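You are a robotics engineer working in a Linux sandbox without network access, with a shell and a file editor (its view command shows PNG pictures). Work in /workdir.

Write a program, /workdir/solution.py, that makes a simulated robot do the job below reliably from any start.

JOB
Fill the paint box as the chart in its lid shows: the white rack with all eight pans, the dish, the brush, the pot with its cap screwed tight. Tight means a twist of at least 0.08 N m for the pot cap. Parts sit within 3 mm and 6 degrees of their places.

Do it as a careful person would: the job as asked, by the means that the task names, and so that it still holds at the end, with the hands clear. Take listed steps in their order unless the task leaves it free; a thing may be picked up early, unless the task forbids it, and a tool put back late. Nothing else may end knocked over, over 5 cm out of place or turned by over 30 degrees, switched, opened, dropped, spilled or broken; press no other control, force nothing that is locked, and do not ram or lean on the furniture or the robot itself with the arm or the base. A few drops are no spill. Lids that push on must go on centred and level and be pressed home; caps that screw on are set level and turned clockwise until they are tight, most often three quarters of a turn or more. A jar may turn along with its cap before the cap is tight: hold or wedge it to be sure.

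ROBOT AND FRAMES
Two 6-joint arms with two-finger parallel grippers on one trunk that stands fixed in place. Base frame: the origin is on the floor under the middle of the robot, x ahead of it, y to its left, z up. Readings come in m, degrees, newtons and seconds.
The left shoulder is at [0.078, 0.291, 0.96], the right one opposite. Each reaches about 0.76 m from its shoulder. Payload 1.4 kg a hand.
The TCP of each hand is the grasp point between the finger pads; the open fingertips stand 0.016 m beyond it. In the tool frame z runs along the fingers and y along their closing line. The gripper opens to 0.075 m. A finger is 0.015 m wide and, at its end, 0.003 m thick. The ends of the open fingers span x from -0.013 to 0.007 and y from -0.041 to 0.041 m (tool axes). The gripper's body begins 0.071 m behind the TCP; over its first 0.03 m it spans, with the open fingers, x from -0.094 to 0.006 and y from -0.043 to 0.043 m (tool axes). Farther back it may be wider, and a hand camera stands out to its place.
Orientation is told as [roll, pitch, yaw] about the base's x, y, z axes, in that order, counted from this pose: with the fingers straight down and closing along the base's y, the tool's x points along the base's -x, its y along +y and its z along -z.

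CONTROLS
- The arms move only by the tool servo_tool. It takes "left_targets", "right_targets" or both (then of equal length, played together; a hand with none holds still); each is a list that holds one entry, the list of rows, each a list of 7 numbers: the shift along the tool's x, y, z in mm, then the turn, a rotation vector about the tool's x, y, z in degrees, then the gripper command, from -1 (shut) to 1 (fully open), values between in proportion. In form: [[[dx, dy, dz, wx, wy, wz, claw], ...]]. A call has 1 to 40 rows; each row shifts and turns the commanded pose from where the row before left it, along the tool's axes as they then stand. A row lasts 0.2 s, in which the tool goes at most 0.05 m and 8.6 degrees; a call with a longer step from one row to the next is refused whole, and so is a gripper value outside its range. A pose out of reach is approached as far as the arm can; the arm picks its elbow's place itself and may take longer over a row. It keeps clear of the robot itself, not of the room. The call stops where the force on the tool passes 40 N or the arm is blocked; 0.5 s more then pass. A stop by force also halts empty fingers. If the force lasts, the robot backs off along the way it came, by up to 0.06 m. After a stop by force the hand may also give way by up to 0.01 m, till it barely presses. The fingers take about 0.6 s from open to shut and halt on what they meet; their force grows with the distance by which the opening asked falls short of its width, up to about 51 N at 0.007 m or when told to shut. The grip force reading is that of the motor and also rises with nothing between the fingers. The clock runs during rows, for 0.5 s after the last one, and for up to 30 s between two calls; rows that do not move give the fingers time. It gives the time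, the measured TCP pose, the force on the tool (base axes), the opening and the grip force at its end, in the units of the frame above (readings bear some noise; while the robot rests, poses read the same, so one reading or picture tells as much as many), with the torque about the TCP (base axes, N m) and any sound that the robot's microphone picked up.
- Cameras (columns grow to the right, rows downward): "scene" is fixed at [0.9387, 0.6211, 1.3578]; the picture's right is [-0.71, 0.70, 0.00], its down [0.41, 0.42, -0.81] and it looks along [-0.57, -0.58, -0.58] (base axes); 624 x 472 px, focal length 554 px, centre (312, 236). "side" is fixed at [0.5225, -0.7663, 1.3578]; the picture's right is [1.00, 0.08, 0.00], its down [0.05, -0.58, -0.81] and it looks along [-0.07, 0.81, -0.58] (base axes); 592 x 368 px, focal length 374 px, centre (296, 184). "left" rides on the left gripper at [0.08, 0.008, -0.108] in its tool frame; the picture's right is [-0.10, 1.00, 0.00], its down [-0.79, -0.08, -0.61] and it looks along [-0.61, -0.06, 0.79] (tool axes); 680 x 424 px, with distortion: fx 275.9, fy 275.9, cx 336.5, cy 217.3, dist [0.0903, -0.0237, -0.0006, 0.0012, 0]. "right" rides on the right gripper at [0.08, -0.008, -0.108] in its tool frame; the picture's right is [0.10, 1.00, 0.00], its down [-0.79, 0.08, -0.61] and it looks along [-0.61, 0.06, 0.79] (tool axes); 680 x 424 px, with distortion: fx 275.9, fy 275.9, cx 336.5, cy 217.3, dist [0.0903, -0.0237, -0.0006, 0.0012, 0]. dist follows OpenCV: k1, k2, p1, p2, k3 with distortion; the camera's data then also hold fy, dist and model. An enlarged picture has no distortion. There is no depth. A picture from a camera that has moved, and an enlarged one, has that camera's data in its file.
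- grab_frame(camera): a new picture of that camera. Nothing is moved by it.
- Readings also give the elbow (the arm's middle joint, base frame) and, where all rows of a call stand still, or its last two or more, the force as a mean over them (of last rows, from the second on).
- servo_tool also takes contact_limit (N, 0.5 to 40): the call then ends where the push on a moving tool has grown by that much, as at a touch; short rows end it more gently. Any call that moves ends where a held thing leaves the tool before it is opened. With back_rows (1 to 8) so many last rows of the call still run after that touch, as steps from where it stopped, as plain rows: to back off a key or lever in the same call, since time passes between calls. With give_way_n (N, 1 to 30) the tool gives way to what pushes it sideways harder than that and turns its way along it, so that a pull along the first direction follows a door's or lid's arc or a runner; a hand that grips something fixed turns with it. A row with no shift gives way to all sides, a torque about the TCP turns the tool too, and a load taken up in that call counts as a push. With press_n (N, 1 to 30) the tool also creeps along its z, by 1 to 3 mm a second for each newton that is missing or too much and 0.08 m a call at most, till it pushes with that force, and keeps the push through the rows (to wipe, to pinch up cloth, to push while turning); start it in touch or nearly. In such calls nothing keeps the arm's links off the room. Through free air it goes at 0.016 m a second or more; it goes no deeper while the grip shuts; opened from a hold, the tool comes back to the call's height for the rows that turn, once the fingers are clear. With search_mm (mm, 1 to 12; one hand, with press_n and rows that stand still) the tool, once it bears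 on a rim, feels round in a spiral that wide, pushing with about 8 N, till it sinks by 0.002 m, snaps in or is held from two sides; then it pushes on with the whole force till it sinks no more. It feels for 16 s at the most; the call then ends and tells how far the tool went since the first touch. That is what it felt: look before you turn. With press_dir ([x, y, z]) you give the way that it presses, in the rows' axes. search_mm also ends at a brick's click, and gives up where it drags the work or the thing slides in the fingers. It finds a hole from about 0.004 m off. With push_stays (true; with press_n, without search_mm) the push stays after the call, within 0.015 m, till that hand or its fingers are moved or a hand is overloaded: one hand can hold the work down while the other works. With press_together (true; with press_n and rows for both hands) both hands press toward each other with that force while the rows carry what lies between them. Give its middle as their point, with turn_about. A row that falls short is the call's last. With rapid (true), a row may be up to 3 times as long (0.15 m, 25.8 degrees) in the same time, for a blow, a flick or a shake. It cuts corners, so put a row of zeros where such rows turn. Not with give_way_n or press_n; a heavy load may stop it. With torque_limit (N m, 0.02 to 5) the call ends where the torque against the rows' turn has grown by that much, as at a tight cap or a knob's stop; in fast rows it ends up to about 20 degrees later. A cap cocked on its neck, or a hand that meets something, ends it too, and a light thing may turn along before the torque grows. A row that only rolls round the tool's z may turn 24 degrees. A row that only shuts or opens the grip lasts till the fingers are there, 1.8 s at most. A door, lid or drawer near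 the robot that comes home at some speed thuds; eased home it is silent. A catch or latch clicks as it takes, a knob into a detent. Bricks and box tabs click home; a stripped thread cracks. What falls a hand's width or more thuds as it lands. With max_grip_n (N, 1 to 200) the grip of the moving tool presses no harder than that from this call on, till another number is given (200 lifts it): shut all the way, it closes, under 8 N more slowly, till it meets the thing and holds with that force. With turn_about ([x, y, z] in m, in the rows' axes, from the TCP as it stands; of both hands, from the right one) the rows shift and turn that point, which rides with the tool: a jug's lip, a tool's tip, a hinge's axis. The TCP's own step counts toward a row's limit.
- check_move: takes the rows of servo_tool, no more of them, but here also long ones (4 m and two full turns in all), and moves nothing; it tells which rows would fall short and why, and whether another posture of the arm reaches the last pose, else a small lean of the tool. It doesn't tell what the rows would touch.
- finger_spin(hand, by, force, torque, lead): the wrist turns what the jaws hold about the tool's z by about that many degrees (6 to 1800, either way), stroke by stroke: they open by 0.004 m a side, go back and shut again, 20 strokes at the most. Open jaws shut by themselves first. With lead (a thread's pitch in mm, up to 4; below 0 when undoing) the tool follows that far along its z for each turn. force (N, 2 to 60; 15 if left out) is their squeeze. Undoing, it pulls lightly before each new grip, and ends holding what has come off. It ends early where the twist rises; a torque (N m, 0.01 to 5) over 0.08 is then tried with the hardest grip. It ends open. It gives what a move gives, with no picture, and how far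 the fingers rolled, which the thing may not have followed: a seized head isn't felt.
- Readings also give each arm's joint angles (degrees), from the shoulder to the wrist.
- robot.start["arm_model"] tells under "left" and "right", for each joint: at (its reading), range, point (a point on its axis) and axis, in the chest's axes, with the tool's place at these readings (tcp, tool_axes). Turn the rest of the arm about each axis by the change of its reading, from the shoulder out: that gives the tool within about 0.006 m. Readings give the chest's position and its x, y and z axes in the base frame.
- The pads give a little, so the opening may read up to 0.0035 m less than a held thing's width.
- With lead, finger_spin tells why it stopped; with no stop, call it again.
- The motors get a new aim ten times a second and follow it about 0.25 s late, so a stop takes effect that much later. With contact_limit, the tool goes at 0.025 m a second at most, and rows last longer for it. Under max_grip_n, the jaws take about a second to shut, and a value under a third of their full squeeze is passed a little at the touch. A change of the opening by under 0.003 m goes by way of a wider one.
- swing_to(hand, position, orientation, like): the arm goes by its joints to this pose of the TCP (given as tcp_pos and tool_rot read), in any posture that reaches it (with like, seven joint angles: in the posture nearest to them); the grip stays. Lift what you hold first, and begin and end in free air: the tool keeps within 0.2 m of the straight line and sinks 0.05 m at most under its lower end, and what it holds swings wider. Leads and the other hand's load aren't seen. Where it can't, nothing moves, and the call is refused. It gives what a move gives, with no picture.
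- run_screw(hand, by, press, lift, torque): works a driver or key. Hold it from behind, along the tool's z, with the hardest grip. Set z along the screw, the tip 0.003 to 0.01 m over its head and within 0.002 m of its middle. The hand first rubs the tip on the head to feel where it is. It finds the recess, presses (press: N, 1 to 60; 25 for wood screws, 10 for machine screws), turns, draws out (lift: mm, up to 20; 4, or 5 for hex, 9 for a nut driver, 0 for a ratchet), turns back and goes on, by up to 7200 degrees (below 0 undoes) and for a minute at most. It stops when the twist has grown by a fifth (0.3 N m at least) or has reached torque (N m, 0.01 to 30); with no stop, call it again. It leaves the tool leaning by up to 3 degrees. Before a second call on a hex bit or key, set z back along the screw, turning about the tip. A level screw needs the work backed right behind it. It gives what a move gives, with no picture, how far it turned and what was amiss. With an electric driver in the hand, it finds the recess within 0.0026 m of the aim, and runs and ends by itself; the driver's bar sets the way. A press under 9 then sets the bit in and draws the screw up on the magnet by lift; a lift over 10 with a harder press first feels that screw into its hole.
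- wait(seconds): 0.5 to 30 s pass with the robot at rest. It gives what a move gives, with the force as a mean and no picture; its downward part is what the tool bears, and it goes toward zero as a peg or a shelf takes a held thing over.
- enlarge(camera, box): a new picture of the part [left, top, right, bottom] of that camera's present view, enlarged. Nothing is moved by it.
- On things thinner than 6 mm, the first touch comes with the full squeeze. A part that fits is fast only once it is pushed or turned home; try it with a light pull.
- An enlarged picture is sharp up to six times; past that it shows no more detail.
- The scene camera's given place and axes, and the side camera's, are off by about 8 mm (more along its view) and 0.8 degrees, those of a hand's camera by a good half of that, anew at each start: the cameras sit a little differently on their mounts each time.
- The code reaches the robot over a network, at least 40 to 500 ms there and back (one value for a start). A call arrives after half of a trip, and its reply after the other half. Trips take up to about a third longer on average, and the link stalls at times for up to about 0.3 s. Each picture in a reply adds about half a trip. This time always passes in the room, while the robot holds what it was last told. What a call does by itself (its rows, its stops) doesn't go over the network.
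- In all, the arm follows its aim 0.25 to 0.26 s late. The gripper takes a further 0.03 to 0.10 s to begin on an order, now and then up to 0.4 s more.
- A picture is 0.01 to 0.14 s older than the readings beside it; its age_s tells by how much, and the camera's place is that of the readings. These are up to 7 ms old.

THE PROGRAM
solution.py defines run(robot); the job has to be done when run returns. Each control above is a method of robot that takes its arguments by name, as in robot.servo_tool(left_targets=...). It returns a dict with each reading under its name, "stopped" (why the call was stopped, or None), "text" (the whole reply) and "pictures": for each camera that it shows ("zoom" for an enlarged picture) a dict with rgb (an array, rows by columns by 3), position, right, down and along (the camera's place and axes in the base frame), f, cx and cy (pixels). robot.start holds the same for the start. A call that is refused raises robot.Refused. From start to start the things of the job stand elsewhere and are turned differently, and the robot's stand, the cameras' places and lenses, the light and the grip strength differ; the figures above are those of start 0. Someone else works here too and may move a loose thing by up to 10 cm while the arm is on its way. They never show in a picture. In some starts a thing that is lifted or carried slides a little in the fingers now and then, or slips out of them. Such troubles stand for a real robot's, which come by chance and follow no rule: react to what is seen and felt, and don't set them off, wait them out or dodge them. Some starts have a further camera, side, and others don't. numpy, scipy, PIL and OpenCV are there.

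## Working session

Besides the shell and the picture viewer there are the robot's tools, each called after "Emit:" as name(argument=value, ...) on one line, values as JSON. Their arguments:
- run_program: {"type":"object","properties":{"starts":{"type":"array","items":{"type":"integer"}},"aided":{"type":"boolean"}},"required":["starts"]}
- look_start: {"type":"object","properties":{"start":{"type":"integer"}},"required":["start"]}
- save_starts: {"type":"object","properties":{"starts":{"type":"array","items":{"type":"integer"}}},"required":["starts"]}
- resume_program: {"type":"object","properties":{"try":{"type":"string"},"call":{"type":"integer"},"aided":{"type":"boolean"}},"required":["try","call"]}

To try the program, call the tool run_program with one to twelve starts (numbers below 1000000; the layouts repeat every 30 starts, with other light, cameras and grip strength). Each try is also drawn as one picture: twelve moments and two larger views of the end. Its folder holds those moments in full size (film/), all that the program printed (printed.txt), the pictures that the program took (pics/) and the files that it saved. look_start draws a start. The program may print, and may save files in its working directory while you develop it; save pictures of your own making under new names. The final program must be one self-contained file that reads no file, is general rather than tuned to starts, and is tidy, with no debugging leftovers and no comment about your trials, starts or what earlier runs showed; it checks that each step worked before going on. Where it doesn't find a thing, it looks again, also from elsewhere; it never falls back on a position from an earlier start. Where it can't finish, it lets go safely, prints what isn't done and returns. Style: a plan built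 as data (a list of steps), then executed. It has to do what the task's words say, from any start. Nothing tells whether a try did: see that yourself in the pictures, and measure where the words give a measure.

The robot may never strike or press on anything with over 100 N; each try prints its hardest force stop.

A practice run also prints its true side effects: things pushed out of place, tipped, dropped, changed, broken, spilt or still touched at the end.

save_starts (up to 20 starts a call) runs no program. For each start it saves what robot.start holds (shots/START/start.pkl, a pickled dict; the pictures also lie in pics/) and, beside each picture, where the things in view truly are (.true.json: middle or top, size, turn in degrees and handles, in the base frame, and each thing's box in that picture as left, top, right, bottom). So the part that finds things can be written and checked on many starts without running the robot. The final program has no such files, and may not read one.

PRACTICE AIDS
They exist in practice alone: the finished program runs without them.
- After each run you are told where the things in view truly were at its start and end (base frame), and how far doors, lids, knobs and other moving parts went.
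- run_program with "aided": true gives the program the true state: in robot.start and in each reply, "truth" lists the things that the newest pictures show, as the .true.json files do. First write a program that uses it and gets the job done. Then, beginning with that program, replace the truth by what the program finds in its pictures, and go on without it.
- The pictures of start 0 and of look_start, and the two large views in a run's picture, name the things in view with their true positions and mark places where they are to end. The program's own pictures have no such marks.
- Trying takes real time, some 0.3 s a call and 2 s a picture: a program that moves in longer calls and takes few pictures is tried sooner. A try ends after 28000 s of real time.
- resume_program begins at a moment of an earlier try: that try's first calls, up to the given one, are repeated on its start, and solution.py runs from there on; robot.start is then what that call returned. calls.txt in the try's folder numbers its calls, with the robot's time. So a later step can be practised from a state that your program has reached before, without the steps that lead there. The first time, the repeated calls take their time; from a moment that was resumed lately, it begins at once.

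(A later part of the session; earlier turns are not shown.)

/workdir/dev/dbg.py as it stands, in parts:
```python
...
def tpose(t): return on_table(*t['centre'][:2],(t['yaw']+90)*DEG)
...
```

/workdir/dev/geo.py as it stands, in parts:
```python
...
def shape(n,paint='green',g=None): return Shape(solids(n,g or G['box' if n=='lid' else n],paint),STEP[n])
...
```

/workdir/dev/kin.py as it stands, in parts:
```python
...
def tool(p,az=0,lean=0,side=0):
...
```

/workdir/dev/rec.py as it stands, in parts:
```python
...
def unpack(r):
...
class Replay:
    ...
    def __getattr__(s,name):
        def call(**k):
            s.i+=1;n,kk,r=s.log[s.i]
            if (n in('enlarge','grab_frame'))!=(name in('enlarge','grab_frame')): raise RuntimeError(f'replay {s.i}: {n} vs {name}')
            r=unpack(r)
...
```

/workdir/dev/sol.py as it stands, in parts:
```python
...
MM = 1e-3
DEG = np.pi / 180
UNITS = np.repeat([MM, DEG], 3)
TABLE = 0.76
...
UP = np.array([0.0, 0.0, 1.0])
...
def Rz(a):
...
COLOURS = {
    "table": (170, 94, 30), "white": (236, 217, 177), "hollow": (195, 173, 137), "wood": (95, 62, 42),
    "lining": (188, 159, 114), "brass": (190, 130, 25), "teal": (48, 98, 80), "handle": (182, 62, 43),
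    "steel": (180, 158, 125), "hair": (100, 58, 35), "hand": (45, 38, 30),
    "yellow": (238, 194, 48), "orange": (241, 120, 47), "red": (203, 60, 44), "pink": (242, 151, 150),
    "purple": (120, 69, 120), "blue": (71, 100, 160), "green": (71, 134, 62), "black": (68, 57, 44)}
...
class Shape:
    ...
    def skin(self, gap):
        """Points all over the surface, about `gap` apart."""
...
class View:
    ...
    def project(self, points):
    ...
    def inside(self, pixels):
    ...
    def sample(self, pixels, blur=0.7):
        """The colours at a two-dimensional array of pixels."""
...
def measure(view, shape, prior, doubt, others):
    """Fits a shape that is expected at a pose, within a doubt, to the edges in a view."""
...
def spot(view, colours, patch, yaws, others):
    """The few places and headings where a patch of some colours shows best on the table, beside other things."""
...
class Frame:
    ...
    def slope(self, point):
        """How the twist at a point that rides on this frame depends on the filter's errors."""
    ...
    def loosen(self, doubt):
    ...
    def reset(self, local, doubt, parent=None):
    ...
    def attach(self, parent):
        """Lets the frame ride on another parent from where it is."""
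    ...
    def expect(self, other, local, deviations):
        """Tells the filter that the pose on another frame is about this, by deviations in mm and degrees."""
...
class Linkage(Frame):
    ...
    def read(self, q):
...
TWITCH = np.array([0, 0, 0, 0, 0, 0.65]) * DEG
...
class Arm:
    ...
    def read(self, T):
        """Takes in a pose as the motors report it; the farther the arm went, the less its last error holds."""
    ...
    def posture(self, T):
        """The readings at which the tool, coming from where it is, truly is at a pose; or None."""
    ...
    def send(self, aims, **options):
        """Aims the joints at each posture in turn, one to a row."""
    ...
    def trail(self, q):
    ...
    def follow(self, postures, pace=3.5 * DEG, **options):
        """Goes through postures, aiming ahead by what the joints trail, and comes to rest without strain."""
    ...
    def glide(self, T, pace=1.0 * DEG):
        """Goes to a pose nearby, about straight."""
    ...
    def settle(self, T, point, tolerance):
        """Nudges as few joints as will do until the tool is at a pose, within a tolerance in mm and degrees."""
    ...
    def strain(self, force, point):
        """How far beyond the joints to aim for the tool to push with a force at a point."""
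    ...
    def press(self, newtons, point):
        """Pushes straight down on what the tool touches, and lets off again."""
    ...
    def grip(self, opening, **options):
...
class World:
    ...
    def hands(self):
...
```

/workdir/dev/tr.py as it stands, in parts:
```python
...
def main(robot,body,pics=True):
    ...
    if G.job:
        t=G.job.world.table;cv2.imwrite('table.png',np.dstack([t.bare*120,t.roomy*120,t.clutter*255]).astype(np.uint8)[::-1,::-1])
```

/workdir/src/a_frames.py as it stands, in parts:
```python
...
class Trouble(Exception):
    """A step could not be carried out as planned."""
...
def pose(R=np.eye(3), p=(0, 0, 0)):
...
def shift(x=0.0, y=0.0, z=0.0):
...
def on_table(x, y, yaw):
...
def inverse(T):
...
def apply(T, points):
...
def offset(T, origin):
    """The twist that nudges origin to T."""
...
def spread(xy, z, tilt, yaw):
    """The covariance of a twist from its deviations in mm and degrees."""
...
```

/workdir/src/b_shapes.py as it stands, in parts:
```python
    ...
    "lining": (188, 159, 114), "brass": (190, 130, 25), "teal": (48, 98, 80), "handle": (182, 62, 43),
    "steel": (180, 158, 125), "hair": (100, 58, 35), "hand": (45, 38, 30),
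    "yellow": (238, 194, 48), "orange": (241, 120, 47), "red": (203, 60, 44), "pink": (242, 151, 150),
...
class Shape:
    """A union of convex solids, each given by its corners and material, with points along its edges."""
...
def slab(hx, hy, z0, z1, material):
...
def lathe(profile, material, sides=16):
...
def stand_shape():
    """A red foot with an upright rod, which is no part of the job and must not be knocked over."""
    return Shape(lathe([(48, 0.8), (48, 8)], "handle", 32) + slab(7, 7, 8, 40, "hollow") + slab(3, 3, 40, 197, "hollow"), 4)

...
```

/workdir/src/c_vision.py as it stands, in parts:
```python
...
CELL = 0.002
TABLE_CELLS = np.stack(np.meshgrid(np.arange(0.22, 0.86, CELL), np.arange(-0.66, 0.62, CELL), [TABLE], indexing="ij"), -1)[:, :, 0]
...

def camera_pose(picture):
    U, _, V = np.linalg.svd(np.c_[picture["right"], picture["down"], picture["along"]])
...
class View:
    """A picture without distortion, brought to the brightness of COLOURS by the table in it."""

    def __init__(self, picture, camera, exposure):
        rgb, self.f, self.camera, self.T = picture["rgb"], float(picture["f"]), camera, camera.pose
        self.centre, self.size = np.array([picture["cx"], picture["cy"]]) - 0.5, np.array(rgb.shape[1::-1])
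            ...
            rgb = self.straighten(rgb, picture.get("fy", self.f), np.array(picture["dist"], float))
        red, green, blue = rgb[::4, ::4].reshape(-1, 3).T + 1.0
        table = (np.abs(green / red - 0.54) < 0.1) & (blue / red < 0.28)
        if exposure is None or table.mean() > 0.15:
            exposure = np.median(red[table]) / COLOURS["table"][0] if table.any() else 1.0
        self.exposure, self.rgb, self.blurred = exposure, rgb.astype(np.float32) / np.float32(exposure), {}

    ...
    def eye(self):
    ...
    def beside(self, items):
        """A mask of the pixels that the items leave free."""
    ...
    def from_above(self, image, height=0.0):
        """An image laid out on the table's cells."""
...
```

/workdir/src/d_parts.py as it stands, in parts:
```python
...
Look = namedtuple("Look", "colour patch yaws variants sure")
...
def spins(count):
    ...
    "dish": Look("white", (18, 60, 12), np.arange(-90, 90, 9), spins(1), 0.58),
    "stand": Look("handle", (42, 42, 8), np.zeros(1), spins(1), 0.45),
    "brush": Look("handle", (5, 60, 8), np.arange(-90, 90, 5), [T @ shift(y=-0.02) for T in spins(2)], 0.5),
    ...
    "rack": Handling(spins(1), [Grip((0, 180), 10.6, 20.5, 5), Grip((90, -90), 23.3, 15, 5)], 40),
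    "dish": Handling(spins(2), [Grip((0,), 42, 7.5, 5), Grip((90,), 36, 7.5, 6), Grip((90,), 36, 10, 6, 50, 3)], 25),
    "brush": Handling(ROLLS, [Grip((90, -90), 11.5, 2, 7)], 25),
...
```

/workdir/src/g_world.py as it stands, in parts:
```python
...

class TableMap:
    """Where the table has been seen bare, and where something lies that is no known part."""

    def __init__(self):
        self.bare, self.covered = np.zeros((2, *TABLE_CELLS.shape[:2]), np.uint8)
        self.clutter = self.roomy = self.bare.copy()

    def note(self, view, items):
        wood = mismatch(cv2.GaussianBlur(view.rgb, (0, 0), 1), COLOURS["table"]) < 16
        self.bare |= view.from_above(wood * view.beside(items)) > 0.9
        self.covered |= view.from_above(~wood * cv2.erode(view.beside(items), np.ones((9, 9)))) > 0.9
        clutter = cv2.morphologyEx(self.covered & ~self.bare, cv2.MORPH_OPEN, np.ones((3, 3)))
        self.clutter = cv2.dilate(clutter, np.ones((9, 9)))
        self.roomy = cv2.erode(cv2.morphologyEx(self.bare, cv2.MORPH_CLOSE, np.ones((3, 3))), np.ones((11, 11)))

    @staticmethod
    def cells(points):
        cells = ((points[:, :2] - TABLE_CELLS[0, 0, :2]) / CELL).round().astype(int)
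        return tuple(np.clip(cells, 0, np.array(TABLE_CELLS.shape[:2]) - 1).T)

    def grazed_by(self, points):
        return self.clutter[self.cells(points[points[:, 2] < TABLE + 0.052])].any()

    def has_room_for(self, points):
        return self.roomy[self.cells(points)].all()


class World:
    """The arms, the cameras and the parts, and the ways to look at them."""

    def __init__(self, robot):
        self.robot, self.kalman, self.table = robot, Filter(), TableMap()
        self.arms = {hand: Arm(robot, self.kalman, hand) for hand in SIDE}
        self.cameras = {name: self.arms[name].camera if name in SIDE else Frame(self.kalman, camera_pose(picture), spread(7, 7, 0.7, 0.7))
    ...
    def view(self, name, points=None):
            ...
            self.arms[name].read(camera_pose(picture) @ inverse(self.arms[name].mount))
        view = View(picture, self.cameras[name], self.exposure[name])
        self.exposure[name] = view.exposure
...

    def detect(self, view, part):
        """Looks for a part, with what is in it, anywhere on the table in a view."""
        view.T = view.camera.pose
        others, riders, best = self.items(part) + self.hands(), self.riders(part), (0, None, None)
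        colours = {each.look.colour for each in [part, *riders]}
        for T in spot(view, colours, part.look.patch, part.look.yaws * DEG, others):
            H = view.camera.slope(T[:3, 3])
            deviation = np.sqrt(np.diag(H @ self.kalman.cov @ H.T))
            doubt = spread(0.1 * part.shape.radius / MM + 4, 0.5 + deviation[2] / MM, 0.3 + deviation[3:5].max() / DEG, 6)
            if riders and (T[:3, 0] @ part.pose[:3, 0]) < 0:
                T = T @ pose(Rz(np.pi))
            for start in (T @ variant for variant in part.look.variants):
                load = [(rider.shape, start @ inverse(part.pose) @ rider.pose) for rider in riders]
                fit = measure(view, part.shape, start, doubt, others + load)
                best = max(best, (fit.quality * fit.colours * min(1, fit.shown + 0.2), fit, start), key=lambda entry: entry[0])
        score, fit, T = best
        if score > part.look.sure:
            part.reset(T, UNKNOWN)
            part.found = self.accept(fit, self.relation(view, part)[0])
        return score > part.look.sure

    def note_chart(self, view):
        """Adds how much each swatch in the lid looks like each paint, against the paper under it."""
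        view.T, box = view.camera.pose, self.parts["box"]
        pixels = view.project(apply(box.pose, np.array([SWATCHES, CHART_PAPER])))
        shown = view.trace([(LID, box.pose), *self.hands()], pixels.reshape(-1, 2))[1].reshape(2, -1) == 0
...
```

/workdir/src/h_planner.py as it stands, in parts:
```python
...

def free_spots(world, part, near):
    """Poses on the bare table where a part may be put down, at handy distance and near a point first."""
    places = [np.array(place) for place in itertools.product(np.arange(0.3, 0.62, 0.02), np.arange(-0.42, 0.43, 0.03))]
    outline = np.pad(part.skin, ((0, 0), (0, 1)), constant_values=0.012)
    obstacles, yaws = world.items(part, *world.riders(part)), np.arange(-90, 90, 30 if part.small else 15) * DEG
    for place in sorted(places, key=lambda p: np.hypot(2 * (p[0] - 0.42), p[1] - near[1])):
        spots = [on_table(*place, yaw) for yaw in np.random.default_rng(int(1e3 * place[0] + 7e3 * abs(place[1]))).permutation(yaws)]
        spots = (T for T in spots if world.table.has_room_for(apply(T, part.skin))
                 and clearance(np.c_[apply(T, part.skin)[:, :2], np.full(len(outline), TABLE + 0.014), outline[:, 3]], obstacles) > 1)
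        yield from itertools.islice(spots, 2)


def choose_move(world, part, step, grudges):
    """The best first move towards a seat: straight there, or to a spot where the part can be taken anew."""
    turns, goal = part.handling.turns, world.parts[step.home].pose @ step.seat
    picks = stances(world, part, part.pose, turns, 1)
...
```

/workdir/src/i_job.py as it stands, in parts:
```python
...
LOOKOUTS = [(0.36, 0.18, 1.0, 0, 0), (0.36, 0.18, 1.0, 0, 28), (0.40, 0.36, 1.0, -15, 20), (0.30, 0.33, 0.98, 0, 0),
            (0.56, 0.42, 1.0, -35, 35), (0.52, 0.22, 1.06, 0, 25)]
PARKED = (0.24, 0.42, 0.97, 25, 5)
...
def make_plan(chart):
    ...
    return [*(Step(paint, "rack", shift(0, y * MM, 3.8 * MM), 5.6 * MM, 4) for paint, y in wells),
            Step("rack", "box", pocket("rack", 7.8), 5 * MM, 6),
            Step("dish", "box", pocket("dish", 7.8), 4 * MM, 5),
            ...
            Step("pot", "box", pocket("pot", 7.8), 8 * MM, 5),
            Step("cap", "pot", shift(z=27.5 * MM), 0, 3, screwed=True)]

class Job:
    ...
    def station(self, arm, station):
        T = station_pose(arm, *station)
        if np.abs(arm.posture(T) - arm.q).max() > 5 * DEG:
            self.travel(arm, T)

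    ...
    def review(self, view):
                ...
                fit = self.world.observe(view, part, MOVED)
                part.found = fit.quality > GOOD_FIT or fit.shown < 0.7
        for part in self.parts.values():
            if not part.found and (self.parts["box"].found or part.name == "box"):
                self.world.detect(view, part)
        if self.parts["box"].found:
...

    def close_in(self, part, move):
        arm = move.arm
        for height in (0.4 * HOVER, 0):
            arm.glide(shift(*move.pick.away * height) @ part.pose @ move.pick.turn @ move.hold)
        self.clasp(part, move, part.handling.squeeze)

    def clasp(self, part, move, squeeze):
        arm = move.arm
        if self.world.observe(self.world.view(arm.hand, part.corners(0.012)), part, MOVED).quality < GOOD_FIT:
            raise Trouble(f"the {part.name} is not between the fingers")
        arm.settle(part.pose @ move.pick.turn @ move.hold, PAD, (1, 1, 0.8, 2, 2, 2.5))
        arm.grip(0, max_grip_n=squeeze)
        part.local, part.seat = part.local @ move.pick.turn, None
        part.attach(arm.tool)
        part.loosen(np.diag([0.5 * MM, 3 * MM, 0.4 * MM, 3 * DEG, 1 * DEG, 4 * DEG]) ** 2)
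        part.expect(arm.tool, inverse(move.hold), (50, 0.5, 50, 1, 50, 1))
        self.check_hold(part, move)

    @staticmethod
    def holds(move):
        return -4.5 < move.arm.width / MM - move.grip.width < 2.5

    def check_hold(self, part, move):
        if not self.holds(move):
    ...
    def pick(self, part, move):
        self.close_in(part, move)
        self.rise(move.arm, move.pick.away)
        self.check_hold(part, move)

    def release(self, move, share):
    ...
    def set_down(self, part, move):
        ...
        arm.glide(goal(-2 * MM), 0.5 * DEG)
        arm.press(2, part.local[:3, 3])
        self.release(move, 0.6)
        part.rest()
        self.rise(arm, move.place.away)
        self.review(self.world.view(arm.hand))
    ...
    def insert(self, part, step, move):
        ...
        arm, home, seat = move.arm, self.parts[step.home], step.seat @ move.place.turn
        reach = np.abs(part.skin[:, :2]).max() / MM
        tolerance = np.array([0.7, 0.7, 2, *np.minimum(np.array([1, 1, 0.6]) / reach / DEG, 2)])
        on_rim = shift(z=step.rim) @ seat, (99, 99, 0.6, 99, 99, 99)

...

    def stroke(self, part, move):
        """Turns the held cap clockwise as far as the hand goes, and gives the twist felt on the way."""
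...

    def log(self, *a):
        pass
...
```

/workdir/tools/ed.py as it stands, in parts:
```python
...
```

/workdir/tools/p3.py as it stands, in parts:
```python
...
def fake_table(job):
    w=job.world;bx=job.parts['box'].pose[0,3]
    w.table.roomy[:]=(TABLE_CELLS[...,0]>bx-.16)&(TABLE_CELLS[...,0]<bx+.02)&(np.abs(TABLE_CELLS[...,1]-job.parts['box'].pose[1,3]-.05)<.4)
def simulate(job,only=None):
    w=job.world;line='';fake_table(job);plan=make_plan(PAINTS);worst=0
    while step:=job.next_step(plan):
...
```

View /workdir/view/a.png

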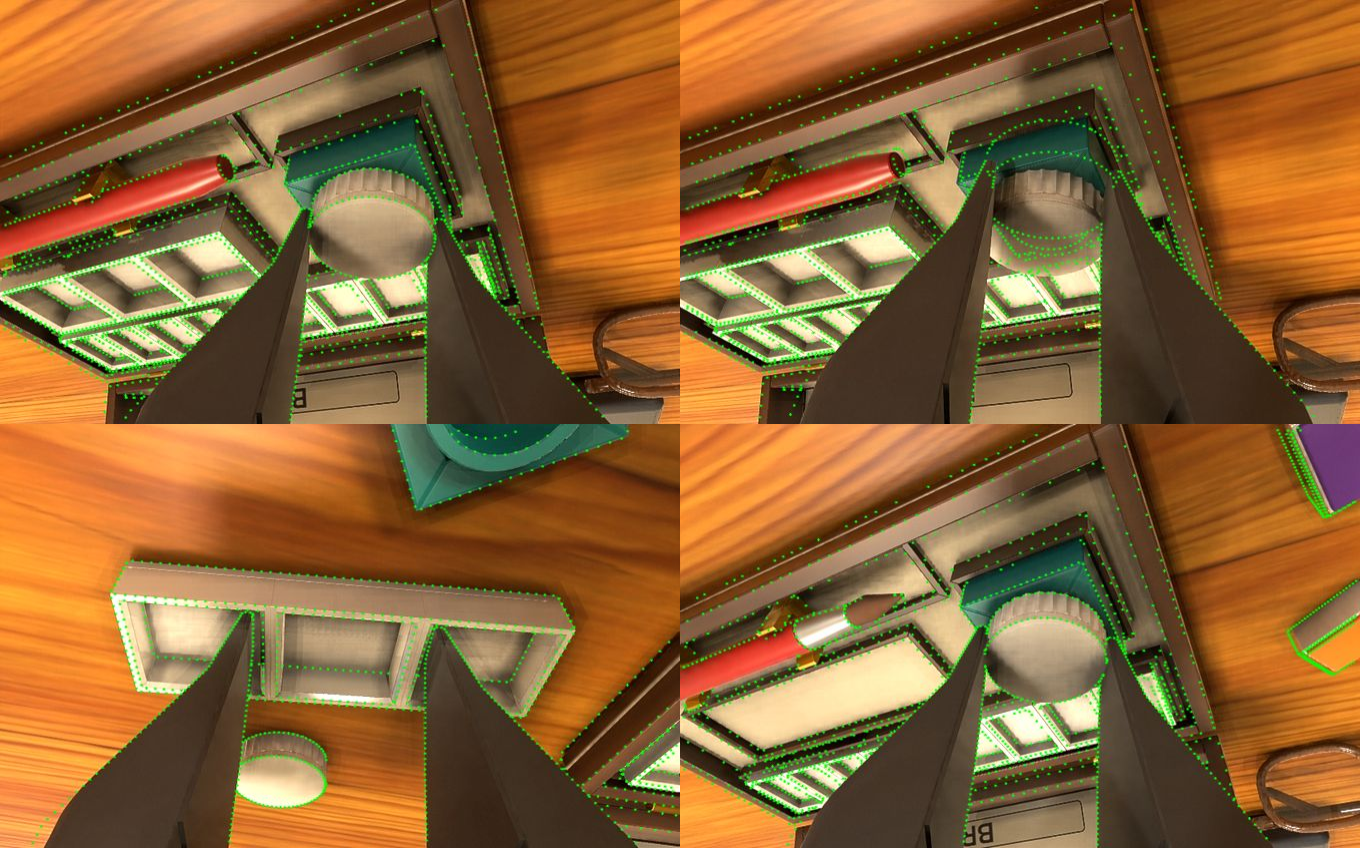

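```bash
cd /workdir; python - <<'E'
import sys,re; sys.path.insert(0,'tools')
from ed import sub
def between(f,a,b,new):
    s=open(f).read();i=s.index(a);j=s.index(b,i);open(f,'w').write(s[:i]+new+s[j:])
open('tools/ed.py','a').write('''
def between(f,a,b,new):
    s=open(f).read();i=s.index(a);j=s.index(b,i);open(f,'w').write(s[:i]+new+s[j:])
''')
between('src/g_world.py','class TableMap:','class World:','''class TableMap:
    """Where the table is, and where something lies on it that is no known part."""

    def __init__(self):
        self.covered = np.full(TABLE_CELLS.shape[:2], np.nan)
        self.resting_places = np.zeros((0, 2), np.int32)

    def note(self, view, items):
        """Takes in a view. The table is sure to be there only between things that have been seen lying on it."""
        free = cv2.erode(view.beside(items), np.ones((7, 7)))
        strange = view.from_above(~wooden(cv2.GaussianBlur(view.rgb, (0, 0), 0.8)) * free) > 0.6
        strange = cv2.blur(strange.astype(np.float32), (9, 9)) > 0.06
        blend = np.where(np.isnan(self.covered), strange, 0.65 * self.covered + 0.35 * strange)
        self.covered = np.where(view.from_above(free) > 0.9, blend, self.covered)

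    def bears(self, points):
        self.resting_places = cv2.convexHull(np.vstack([self.resting_places, np.c_[self.cells(points)][:, ::-1]]).astype(np.int32))[:, 0]

    @staticmethod
    def cells(points):
        cells = ((points[:, :2] - TABLE_CELLS[0, 0, :2]) / CELL).round().astype(int)
        return tuple(np.clip(cells, 0, np.array(TABLE_CELLS.shape[:2]) - 1).T)

    def grazed_by(self, points):
        cells = self.cells(points[points[:, 2] < TABLE + 0.052])
        return (self.covered[cells] > 0.7).any()

    def bare(self):
        """The cells where a part may be put down."""
        return (cv2.fillConvexPoly(np.zeros(self.covered.shape, np.uint8), self.resting_places, 1) > 0) & ~(self.covered > 0.5)


''')
f='src/c_vision.py'
sub(f,'''        red, green, blue = rgb[::4, ::4].reshape(-1, 3).T + 1.0
        table = (np.abs(green / red - 0.54) < 0.1) & (blue / red < 0.28)
        if exposure is None or table.mean() > 0.15:
            exposure = np.median(red[table]) / COLOURS["table"][0] if table.any() else 1.0
''','''        red, green, blue = rgb[::4, ::4].reshape(-1, 3).T + 1.0
        table = (np.abs(green / red - 0.54) < 0.1) & (blue / red < 0.28)
        if exposure is None or table.mean() > 0.15:
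            exposure = np.median(red[table]) / COLOURS["table"][0] if table.any() else 1.0
''')
sub(f,'''def camera_pose(picture):''','''def wooden(rgb):
    red, green, blue = np.moveaxis(rgb + 1.0, -1, 0)
    return (np.abs(green / red - 0.54) < 0.14) & (blue / red < 0.36) & (red > 0.45 * COLOURS["table"][0])


def camera_pose(picture):''')
f='src/h_planner.py'
between(f,'def free_spots','def choose_move','''def free_spots(world, part, near):
    """Poses on the bare table where a part may be put down, at handy distance and near a point first."""
    places = [np.array(place) for place in itertools.product(np.arange(0.3, 0.62, 0.015), np.arange(-0.42, 0.43, 0.03))]
    bare, obstacles = world.table.bare(), world.items(part, *world.riders(part))
    chance = np.random.default_rng(0)

    def free(T):
        outline = apply(T, part.skin * [1, 1, 0]) + 0.012 * UP
        return bare[world.table.cells(outline)].all() and clearance(np.pad(outline, ((0, 0), (0, 1)), constant_values=0.01), obstacles) > 1

    for place in sorted(places, key=lambda p: np.hypot(2 * (p[0] - 0.42), p[1] - near[1])):
        yield from itertools.islice(filter(free, (on_table(*place, yaw * DEG) for yaw in chance.permutation(range(-90, 90, 15)))), 2)


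''')
f='src/i_job.py'
sub(f,'''                part.found = fit.quality > GOOD_FIT or fit.shown < 0.7
''','''                part.found = fit.quality > GOOD_FIT or fit.shown < 0.7
                if fit.quality > part.look.sure and part.name != "stand":
                    self.world.table.bears(part.corners())
''')
sub(f,"(0.56, 0.42, 1.0, -35, 35), (0.52, 0.22, 1.06, 0, 25)]","(0.56, 0.42, 1.0, -35, 35), (0.52, 0.26, 1.02, 0, 25)]")
sub(f,'''        if np.abs(arm.posture(T) - arm.q).max() > 5 * DEG:
''','''        if arm.posture(T) is None or np.abs(arm.posture(T) - arm.q).max() > 5 * DEG:
''')
sub(f,'''        arm.press(2, part.local[:3, 3])
''','''        arm.press(2, part.local[:3, 3])
        if abs(part.pose[2, 3] - TABLE) > 6 * MM:
            raise Trouble(f"the {part.name} does not come to rest on the table")
''')
sub(f,'''        reach = np.abs(part.skin[:, :2]).max() / MM
        tolerance = np.array([0.7, 0.7, 2, *np.minimum(np.array([1, 1, 0.6]) / reach / DEG, 2)])
''','''        x, y = part.shape.high[:2] / MM
        tolerance = np.array([0.7, 0.7, 2, *np.minimum(np.array([1.2 / y, 1 / x, 0.7 / max(x, y)]) / DEG, 2)])
''')
sub(f,'pocket("rack", 7.8)','pocket("rack", 8.2)')
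sub(f,'shift(z=27.5 * MM)','shift(z=27 * MM)')
between(f,'    def stroke(self','    def log(self','''    def stroke(self, part, move, usual):
        """Turns the hand clockwise round the cap, as far as it goes or until the twist is well over the usual.

        Gives the twists felt, the postures passed, and whether the cap held firm.
        """
        arm, start, middle = move.arm, move.arm.tool.pose, part.pose[:3, 3]
        angles = np.arange(0, move.place.sweep + DEG, 5 * DEG)
        postures = [arm.posture(shift(*middle - UP * PITCH * a / (2 * np.pi)) @ pose(Rz(-a)) @ shift(*-middle) @ start) for a in angles]
        if min(map(room, postures)) < 0:
            raise Trouble(f"the {arm.hand} arm cannot turn the {part.name}")
        lean_in, twists, firm = arm.strain(-2 * UP * part.held, apply(inverse(start), middle)), [], False
        aims = [q + arm.trail(q) * np.tanh((q - last) / (0.3 * DEG)) + lean_in for last, q in zip(postures, postures[1:])]
        while 3 * len(twists) < len(aims) and not firm:
            twists.append(arm.send(aims[3 * len(twists):][:3])[f"{arm.hand}_torque"][2])
            firm = usual is not None and len(twists) > 1 and (np.array(twists) - usual[:len(twists)])[-2:].mean() > TIGHT
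        arm.send([arm.q + TWITCH, arm.q])
        return twists, postures[:3 * len(twists) + 1], firm

    def screw(self, part, step, move):
        """Turns the cap stroke by stroke, until it is down and has held firm twice. The first stroke is a free one."""
        arm, home, felt, firm = move.arm, self.parts[step.home], [], []
        depth = step.seat[2, 3] - (inverse(home.pose) @ part.pose)[2, 3]
        for _ in range(round(1200 * DEG / move.place.sweep)):
            twists, postures, held_firm = self.stroke(part, move, np.median(felt[:3], axis=0) if felt else None)
            firm.append(held_firm)
            if not held_firm:
                felt.append(twists)
                depth = min(depth + part.held * PITCH * move.place.sweep / (2 * np.pi), THREAD_DEPTH)
            self.release(move, 0.8)
            part.reset(shift(z=-depth) @ step.seat @ move.place.turn, spread(0.3, 1, 0.7, 0.1), home)
            arm.follow([*postures[:0:-3], postures[0]])
            self.look_between_fingers(part, move)
            depth = step.seat[2, 3] - part.local[2, 3]
            self.log('%.1f' % (depth / MM), twists, held_firm, (offset(part.local, step.seat @ move.place.turn) / UNITS).round(1))
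            if firm[-2:] == [True, True] and depth > THREAD_DEPTH - 1.5 * MM:
                return
            self.clasp(part, move._replace(pick=move.place._replace(turn=np.eye(4))), TURNING_SQUEEZE)
        raise Trouble(f"the {part.name} does not get tight")

''')
between(f,'    def close_in(self','    @staticmethod','''    def close_in(self, part, move):
        for height in (0.4 * HOVER, 0):
            move.arm.glide(shift(*move.pick.away * height) @ part.pose @ move.pick.turn @ move.hold)
        self.look_between_fingers(part, move)

    def look_between_fingers(self, part, move):
        view = self.world.view(move.arm.hand, part.corners(0.012 if part.home is None else 0.03))
        if part.home is not None:
            self.world.observe(view, part.home)
        if self.world.observe(view, part, MOVED if part.home is None else SLID).quality < GOOD_FIT:
            raise Trouble(f"the {part.name} is not between the fingers")

    def clasp(self, part, move, squeeze):
        arm = move.arm
        arm.settle(part.pose @ move.pick.turn @ move.hold, PAD, (1, 1, 0.8, 2, 2, 2.5))
        arm.grip(0, max_grip_n=squeeze)
        part.local, part.seat = part.local @ move.pick.turn, None
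        part.attach(arm.tool)
        part.loosen(np.diag([0.5 * MM, 3 * MM, 0.4 * MM, 3 * DEG, 1 * DEG, 4 * DEG]) ** 2)
        part.expect(arm.tool, inverse(move.hold), (50, 0.5, 50, 1, 50, 1))
        self.check_hold(part, move)

''')
sub(f,'''        self.close_in(part, move)
        self.rise(move.arm, move.pick.away)
''','''        self.close_in(part, move)
        self.clasp(part, move, part.handling.squeeze)
        self.rise(move.arm, move.pick.away)
''')
sub('src/d_parts.py','Grip((0,), 42, 7.5, 5)','Grip((0,), 46, 8, 4.5)')
sub('dev/tr.py',"np.dstack([t.bare*120,t.roomy*120,t.clutter*255])","np.dstack([np.isnan(t.covered)*120,t.bare()*120,np.nan_to_num(t.covered)*255])")
sub('tools/p3.py',"""    w.table.roomy[:]=(TABLE_CELLS[...,0]>bx-.16)&(TABLE_CELLS[...,0]<bx+.02)&(np.abs(TABLE_CELLS[...,1]-job.parts['box'].pose[1,3]-.05)<.4)""","""    for p in job.parts.values():
        if p.found: w.table.bears(p.corners())
    w.table.covered[:]=TABLE_CELLS[...,0]>bx+.04""")
sub('tools/p3.py',"    w=job.world;line='';","    w=job.world;w.table.grazed_by=lambda p:False;line='';")
E
python tools/build.py; cat > tools/s4.py <<'E'
import sys; sys.path.insert(0,'/workdir/dev')
from dbg import *
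from rec import *
ims=[]
for run in sys.argv[1:]:
    rb=Replay(run);job=Job(rb);w=job.world
    try: job.get_bearings()
    except Exception as e: print(e)
    t=w.table;im=np.dstack([np.isnan(t.covered)*120,t.bare()*120,np.nan_to_num(t.covered)*155+(t.covered>.7)*100]).astype(np.uint8)[::-1,::-1];ims.append(im)
    print(run,[p.name for p in w.parts.values() if not p.found],w.parts['stand'].pose[:2,3],rb.truth.get('turntable',{}).get('centre'))
cv2.imwrite('view/a.png',np.vstack([np.hstack(ims[i:i+2]) for i in range(0,len(ims),2)]))
E
python tools/s4.py 016_start2 016_start3 016_start7 016_start11
```

```text
1732 lines
016_start2 ['stand'] [0. 0.] [0.51, -0.545, 0.858]
list index out of range
016_start3 ['stand', 'yellow'] [0. 0.] [0.61, -0.495, 0.858]
016_start7 ['stand'] [ 0.67 -0.44] [0.66, -0.445, 0.858]
016_start11 ['stand'] [0. 0.] [0.51, -0.545, 0.858]
```

View /workdir/view/a.png

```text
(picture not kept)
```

```bash
cd /workdir
cat > tools/s5.py <<'E'
import sys; sys.path.insert(0,'/workdir/dev')
from dbg import *
from rec import *
rows=[]
for run,name,r in (('016_start3','yellow paint pan',.05),('016_start3','turntable',.13),('016_start7','turntable',.13),('016_start7','gold star',.05),('016_start2','gold star',.05)):
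    rb=Replay(run);job=Job(rb);w=job.world;views=[];orig=job.review
    def rv(view): orig(view);view.T=view.camera.pose;views.append(view)
    job.review=rv
    try: job.get_bearings()
    except Exception as e: pass
    c=np.array(rb.truth[name]['centre']);row=[]
    for v in views:
        u=v.project(c[None])[0];h=int(v.f*r/np.linalg.norm(c-v.eye))
        if v.inside(u[None])[0] and len(row)<6: row.append(cv2.resize(cv2.getRectSubPix(v.rgb.clip(0,255).astype(np.uint8),(2*h,2*h),tuple(u.tolist())),(200,200),interpolation=cv2.INTER_CUBIC)[:,:,::-1])
    rows.append(np.hstack(row+[np.zeros((200,200,3),np.uint8)]*(6-len(row))))
cv2.imwrite('view/a.png',np.vstack(rows))
E
python tools/s5.py
```

```text
(no output)
```

View /workdir/view/a.png

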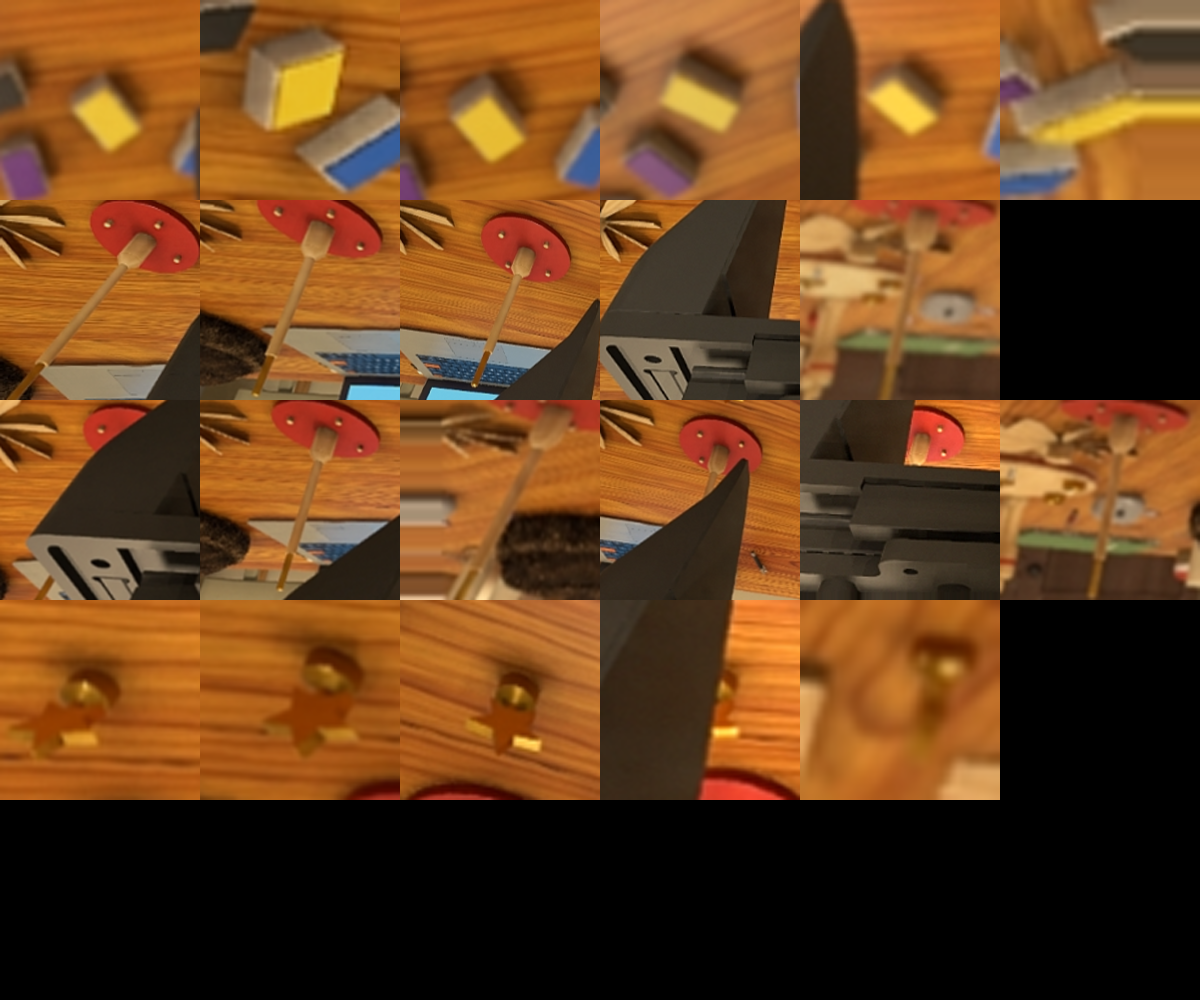

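```bash
cd /workdir; cat > tools/s6.py <<'E'
import sys; sys.path.insert(0,'/workdir/dev')
from dbg import *
from rec import *
def views_of(run):
    rb=Replay(run);job=Job(rb);w=job.world;views=[];orig=job.review
    def rv(view): orig(view);view.T=view.camera.pose;view.hands=w.hands();views.append(view)
    job.review=rv
    try: job.get_bearings()
    except Exception as e: pass
    return rb,job,views
if __name__=='__main__':
  for run,name,tn in (('016_start3','yellow','yellow paint pan'),('016_start3','stand','turntable'),('016_start7','stand','turntable')):
    rb,job,views=views_of(run);w=job.world;p=w.parts[name];print(run,name,rb.truth[tn])
    for v in views[:7]:
        others=w.items(p)+v.hands
        S=spot(v,[p.look.colour],p.look.patch,p.look.yaws*DEG,others);T=tpose(rb.truth[tn])
        f=measure(v,p.shape,T,spread(5,1,.5,5),others)
        u=v.project(apply(T,np.array([[0.02*(name=='stand'),0,.015 if name!='stand' else .008]])))
        print('  ',[(s[:2,3]*1e3).round().tolist() for s in S],'q%.2f c%.2f s%.2f'%f[1:4],v.sample(u[None])[0,0].round())
  rb,job,views=views_of('016_start7');
  for run in ('016_start7','016_start3','016_start2'):
    rb,job,views=views_of(run)
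    for v in views[:4]:
        c=v.from_above(cv2.GaussianBlur(v.rgb,(0,0),.8));m=job.world.table.bare()&(v.from_above(cv2.erode(v.beside(job.world.items()+v.hands),np.ones((7,7))))>.9)
        c=c[m]+1;g,b=c[:,1]/c[:,0],c[:,2]/c[:,0];k=np.polyfit(b,g,1);print(run,k,np.percentile(g-.6*b,[.5,5,50,95,99.5]),np.percentile(b,[1,50,99]),np.percentile(c[:,0],[.5,50,99]).round())
E
python tools/s6.py
```

```text
016_start3 yellow {'name': 'yellow paint pan', 'centre': [0.472, 0.221, 0.768], 'size': [0.019, 0.03, 0.016], 'yaw': -59.0, 'tilt': 0, 'foot_top_z': [0.76, 0.775]}
   [[480.0, 224.0]] q0.66 c1.00 s1.00 [237. 195.  57.]
   [[464.0, 212.0]] q0.86 c1.00 s1.00 [229. 188.  46.]
   [[482.0, 216.0]] q0.63 c1.00 s1.00 [178. 137.  48.]
   [[848.0, 332.0], [484.0, 212.0], [826.0, 320.0]] q0.86 c0.91 s0.25 [228. 185.  50.]
   [[470.0, 224.0]] q0.49 c0.99 s1.00 [230. 196.  83.]
   [[842.0, 356.0], [830.0, 334.0]] q0.87 c1.00 s0.08 [179. 143.  86.]
   [[472.0, 224.0]] q0.57 c1.00 s1.00 [258. 215.  76.]
016_start3 stand {'name': 'turntable', 'centre': [0.61, -0.495, 0.858], 'size': [0.11, 0.11, 0.197], 'yaw': -87.0, 'tilt': 0, 'foot_top_z': [0.76, 0.957]}
   [] q0.00 c0.00 s0.00 [193. 114.  30.]
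   [[598.0, -492.0], [598.0, -518.0], [624.0, -490.0]] q0.42 c1.00 s1.00 [161.  45.  32.]
   [] q0.00 c0.00 s0.00 [179.  99.  28.]
   [[592.0, -486.0], [592.0, -512.0], [618.0, -484.0]] q0.37 c1.00 s1.00 [159.  47.  32.]
   [[630.0, -470.0], [618.0, -448.0], [632.0, -496.0]] q0.43 c1.00 s0.54 [111.  57.  28.]
   [[606.0, -482.0], [606.0, -508.0], [630.0, -498.0]] q0.35 c1.00 s1.00 [155. 106.  57.]
   [] q0.00 c0.00 s0.00 [16. 47. 33.]
016_start7 stand {'name': 'turntable', 'centre': [0.66, -0.445, 0.858], 'size': [0.11, 0.11, 0.197], 'yaw': -87.0, 'tilt': 0, 'foot_top_z': [0.76, 0.957]}
   [[658.0, -414.0], [634.0, -406.0], [656.0, -388.0]] q0.57 c1.00 s0.53 [179.  50.  31.]
   [[650.0, -474.0], [642.0, -498.0], [624.0, -474.0]] q0.41 c1.00 s0.23 [42. 34. 23.]
   [[670.0, -410.0], [648.0, -398.0], [670.0, -384.0]] q0.50 c1.00 s0.53 [136.  84.  44.]
   [[646.0, -428.0], [646.0, -454.0], [672.0, -426.0]] q0.28 c1.00 s1.00 [135.  83.  42.]
   [[650.0, -416.0], [676.0, -416.0], [650.0, -442.0]] q0.39 c1.00 s0.97 [149.  58.  34.]
   [[654.0, -450.0], [652.0, -424.0], [628.0, -432.0]] q0.31 c1.00 s0.64 [127.  79.  40.]
   [] q0.00 c0.00 s0.00 [258. 136.  45.]
016_start7 [0.49 0.45] [0.21 0.39 0.43 0.48 0.49] [0.09 0.17 0.38] [ 57. 182. 211.]
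016_start7 [0.64 0.44] [0.14 0.39 0.45 0.49 0.85] [0.09 0.16 0.91] [ 35. 178. 244.]
016_start7 [0.38 0.48] [0.38 0.39 0.44 0.48 0.49] [0.11 0.17 0.31] [ 78. 168. 193.]
016_start7 [0.55 0.46] [0.38 0.4  0.45 0.49 0.5 ] [0.08 0.15 0.26] [ 72. 172. 203.]
016_start3 [0.56 0.45] [0.22 0.4  0.44 0.49 0.52] [0.11 0.17 0.72] [ 87. 177. 220.]
016_start3 [0.46 0.48] [0.39 0.41 0.46 0.49 0.51] [0.09 0.17 0.41] [ 93. 172. 207.]
016_start3 [0.61 0.44] [0.26 0.4  0.45 0.49 0.94] [0.12 0.2  0.76] [ 39. 170. 235.]
016_start3 [0.53 0.47] [0.39 0.41 0.46 0.5  0.52] [0.1  0.17 0.36] [111. 169. 202.]
016_start2 [0.49 0.48] [0.39 0.41 0.45 0.49 0.51] [0.15 0.21 0.68] [ 85. 174. 204.]
016_start2 [0.67 0.44] [0.18 0.39 0.46 0.49 0.53] [0.11 0.18 0.72] [ 88. 170. 212.]
016_start2 [0.45 0.49] [0.39 0.41 0.46 0.49 0.51] [0.13 0.19 0.45] [ 81. 172. 203.]
016_start2 [0.36 0.5 ] [0.38 0.41 0.46 0.49 0.51] [0.13 0.19 0.33] [ 88. 171. 199.]
```

```bash
cd /workdir; python - <<'E'
import sys; sys.path.insert(0,'tools')
from ed import *
sub('src/c_vision.py','return (np.abs(green / red - 0.54) < 0.14) & (blue / red < 0.36) & (red > 0.45 * COLOURS["table"][0])','return (np.abs((green - 0.6 * blue) / red - 0.45) < 0.08) & (blue / red < 0.48) & (red > 0.3 * COLOURS["table"][0])')
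sub('src/b_shapes.py','''Shape(lathe([(48, 0.8), (48, 8)], "handle", 32) + slab(7, 7, 8, 40, "hollow") + slab(3, 3, 40, 197, "hollow"), 4)''','''Shape(lathe([(55, 0.8), (55, 6)], "handle", 32) + slab(7, 7, 6, 40, "beech") + slab(3.5, 3.5, 40, 197, "beech"), 4)''')
sub('src/b_shapes.py','''"hand": (45, 38, 30),''','''"beech": (205, 150, 90), "hand": (45, 38, 30),''')
sub('src/d_parts.py','Look("handle", (42, 42, 8), np.zeros(1), spins(1), 0.45)','Look("handle", (50, 50, 6), np.zeros(1), spins(1), 0.4)')
f='src/g_world.py'
between(f,'    def detect(self','    def note_chart','''    def detect(self, view, part):
        """Looks for a part, with what is in it, anywhere on the table in a view; a doubtful find is enlarged."""
        view.T = view.camera.pose
        others, riders = self.items(part) + self.hands(), self.riders(part)

        def trial(view, T):
            H = view.camera.slope(T[:3, 3])
            deviation = np.sqrt(np.diag(H @ self.kalman.cov @ H.T))
            doubt = spread(0.1 * part.shape.radius / MM + 4, 0.5 + deviation[2] / MM, 0.3 + deviation[3:5].max() / DEG, 6)
            fit = measure(view, part.shape, T, doubt, others + [(rider.shape, T @ inverse(part.pose) @ rider.pose) for rider in riders])
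            return fit.quality * fit.colours * min(1, fit.shown + 0.2), fit, T

        places = spot(view, {each.look.colour for each in [part, *riders]}, part.look.patch, part.look.yaws * DEG, others)
        places = [T @ pose(Rz(np.pi * (len(riders) > 0 > T[:3, 0] @ part.pose[:3, 0]))) for T in places]
        score, fit, T = max((trial(view, T @ variant) for T in places for variant in part.look.variants),
                            key=lambda entry: entry[0], default=(0, None, None))
        if part.handling and 0.6 * part.look.sure < score <= part.look.sure:
            view = self.view(view.name, apply(T, 1.5 * part.skin))
            score, fit, T = trial(view, T)
        if score > part.look.sure:
            part.reset(T, UNKNOWN)
            part.found, part.seat = self.accept(fit, self.relation(view, part)[0]), None
        return score > part.look.sure

''')
sub(f,'View(picture, self.cameras[name], self.exposure[name])','View(picture, name, self.cameras[name], self.exposure[name])')
sub('src/c_vision.py','''    def __init__(self, picture, camera, exposure):
        rgb, self.f, self.camera, self.T = picture["rgb"], float(picture["f"]), camera, camera.pose''','''    def __init__(self, picture, name, camera, exposure):
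        rgb, self.f, self.name, self.camera, self.T = picture["rgb"], float(picture["f"]), name, camera, camera.pose''')
sub('src/i_job.py','''part.found = fit.quality > GOOD_FIT or fit.shown < 0.7
''','''part.found = fit.quality > GOOD_FIT or fit.shown < 0.7 or not part.handling
''')
sub('dev/rec.py','''            s.i+=1;n,kk,r=s.log[s.i]
''','''            if name=='enlarge' and s.log[s.i+1][0]!='enlarge':
                n,kk,r=s.log[s.i];p=list(unpack(r)['pictures'].values())[0];print('(no zoom)');return {'pictures':{'zoom':p}}
            s.i+=1;n,kk,r=s.log[s.i]
''')
E
python tools/build.py; python tools/s4.py 016_start2 016_start3 016_start7 016_start11;  grep "yellow" runs/016_start3/trace.txt
```

```text
1735 lines
(no zoom)
016_start2 [] [ 0.52 -0.54] [0.51, -0.545, 0.858]
(no zoom)
(no zoom)
(no zoom)
list index out of range
016_start3 ['yellow'] [ 0.61 -0.49] [0.61, -0.495, 0.858]
(no zoom)
016_start7 [] [ 0.67 -0.44] [0.66, -0.445, 0.858]
(no zoom)
(no zoom)
016_start11 [] [ 0.51 -0.54] [0.51, -0.545, 0.858]
```

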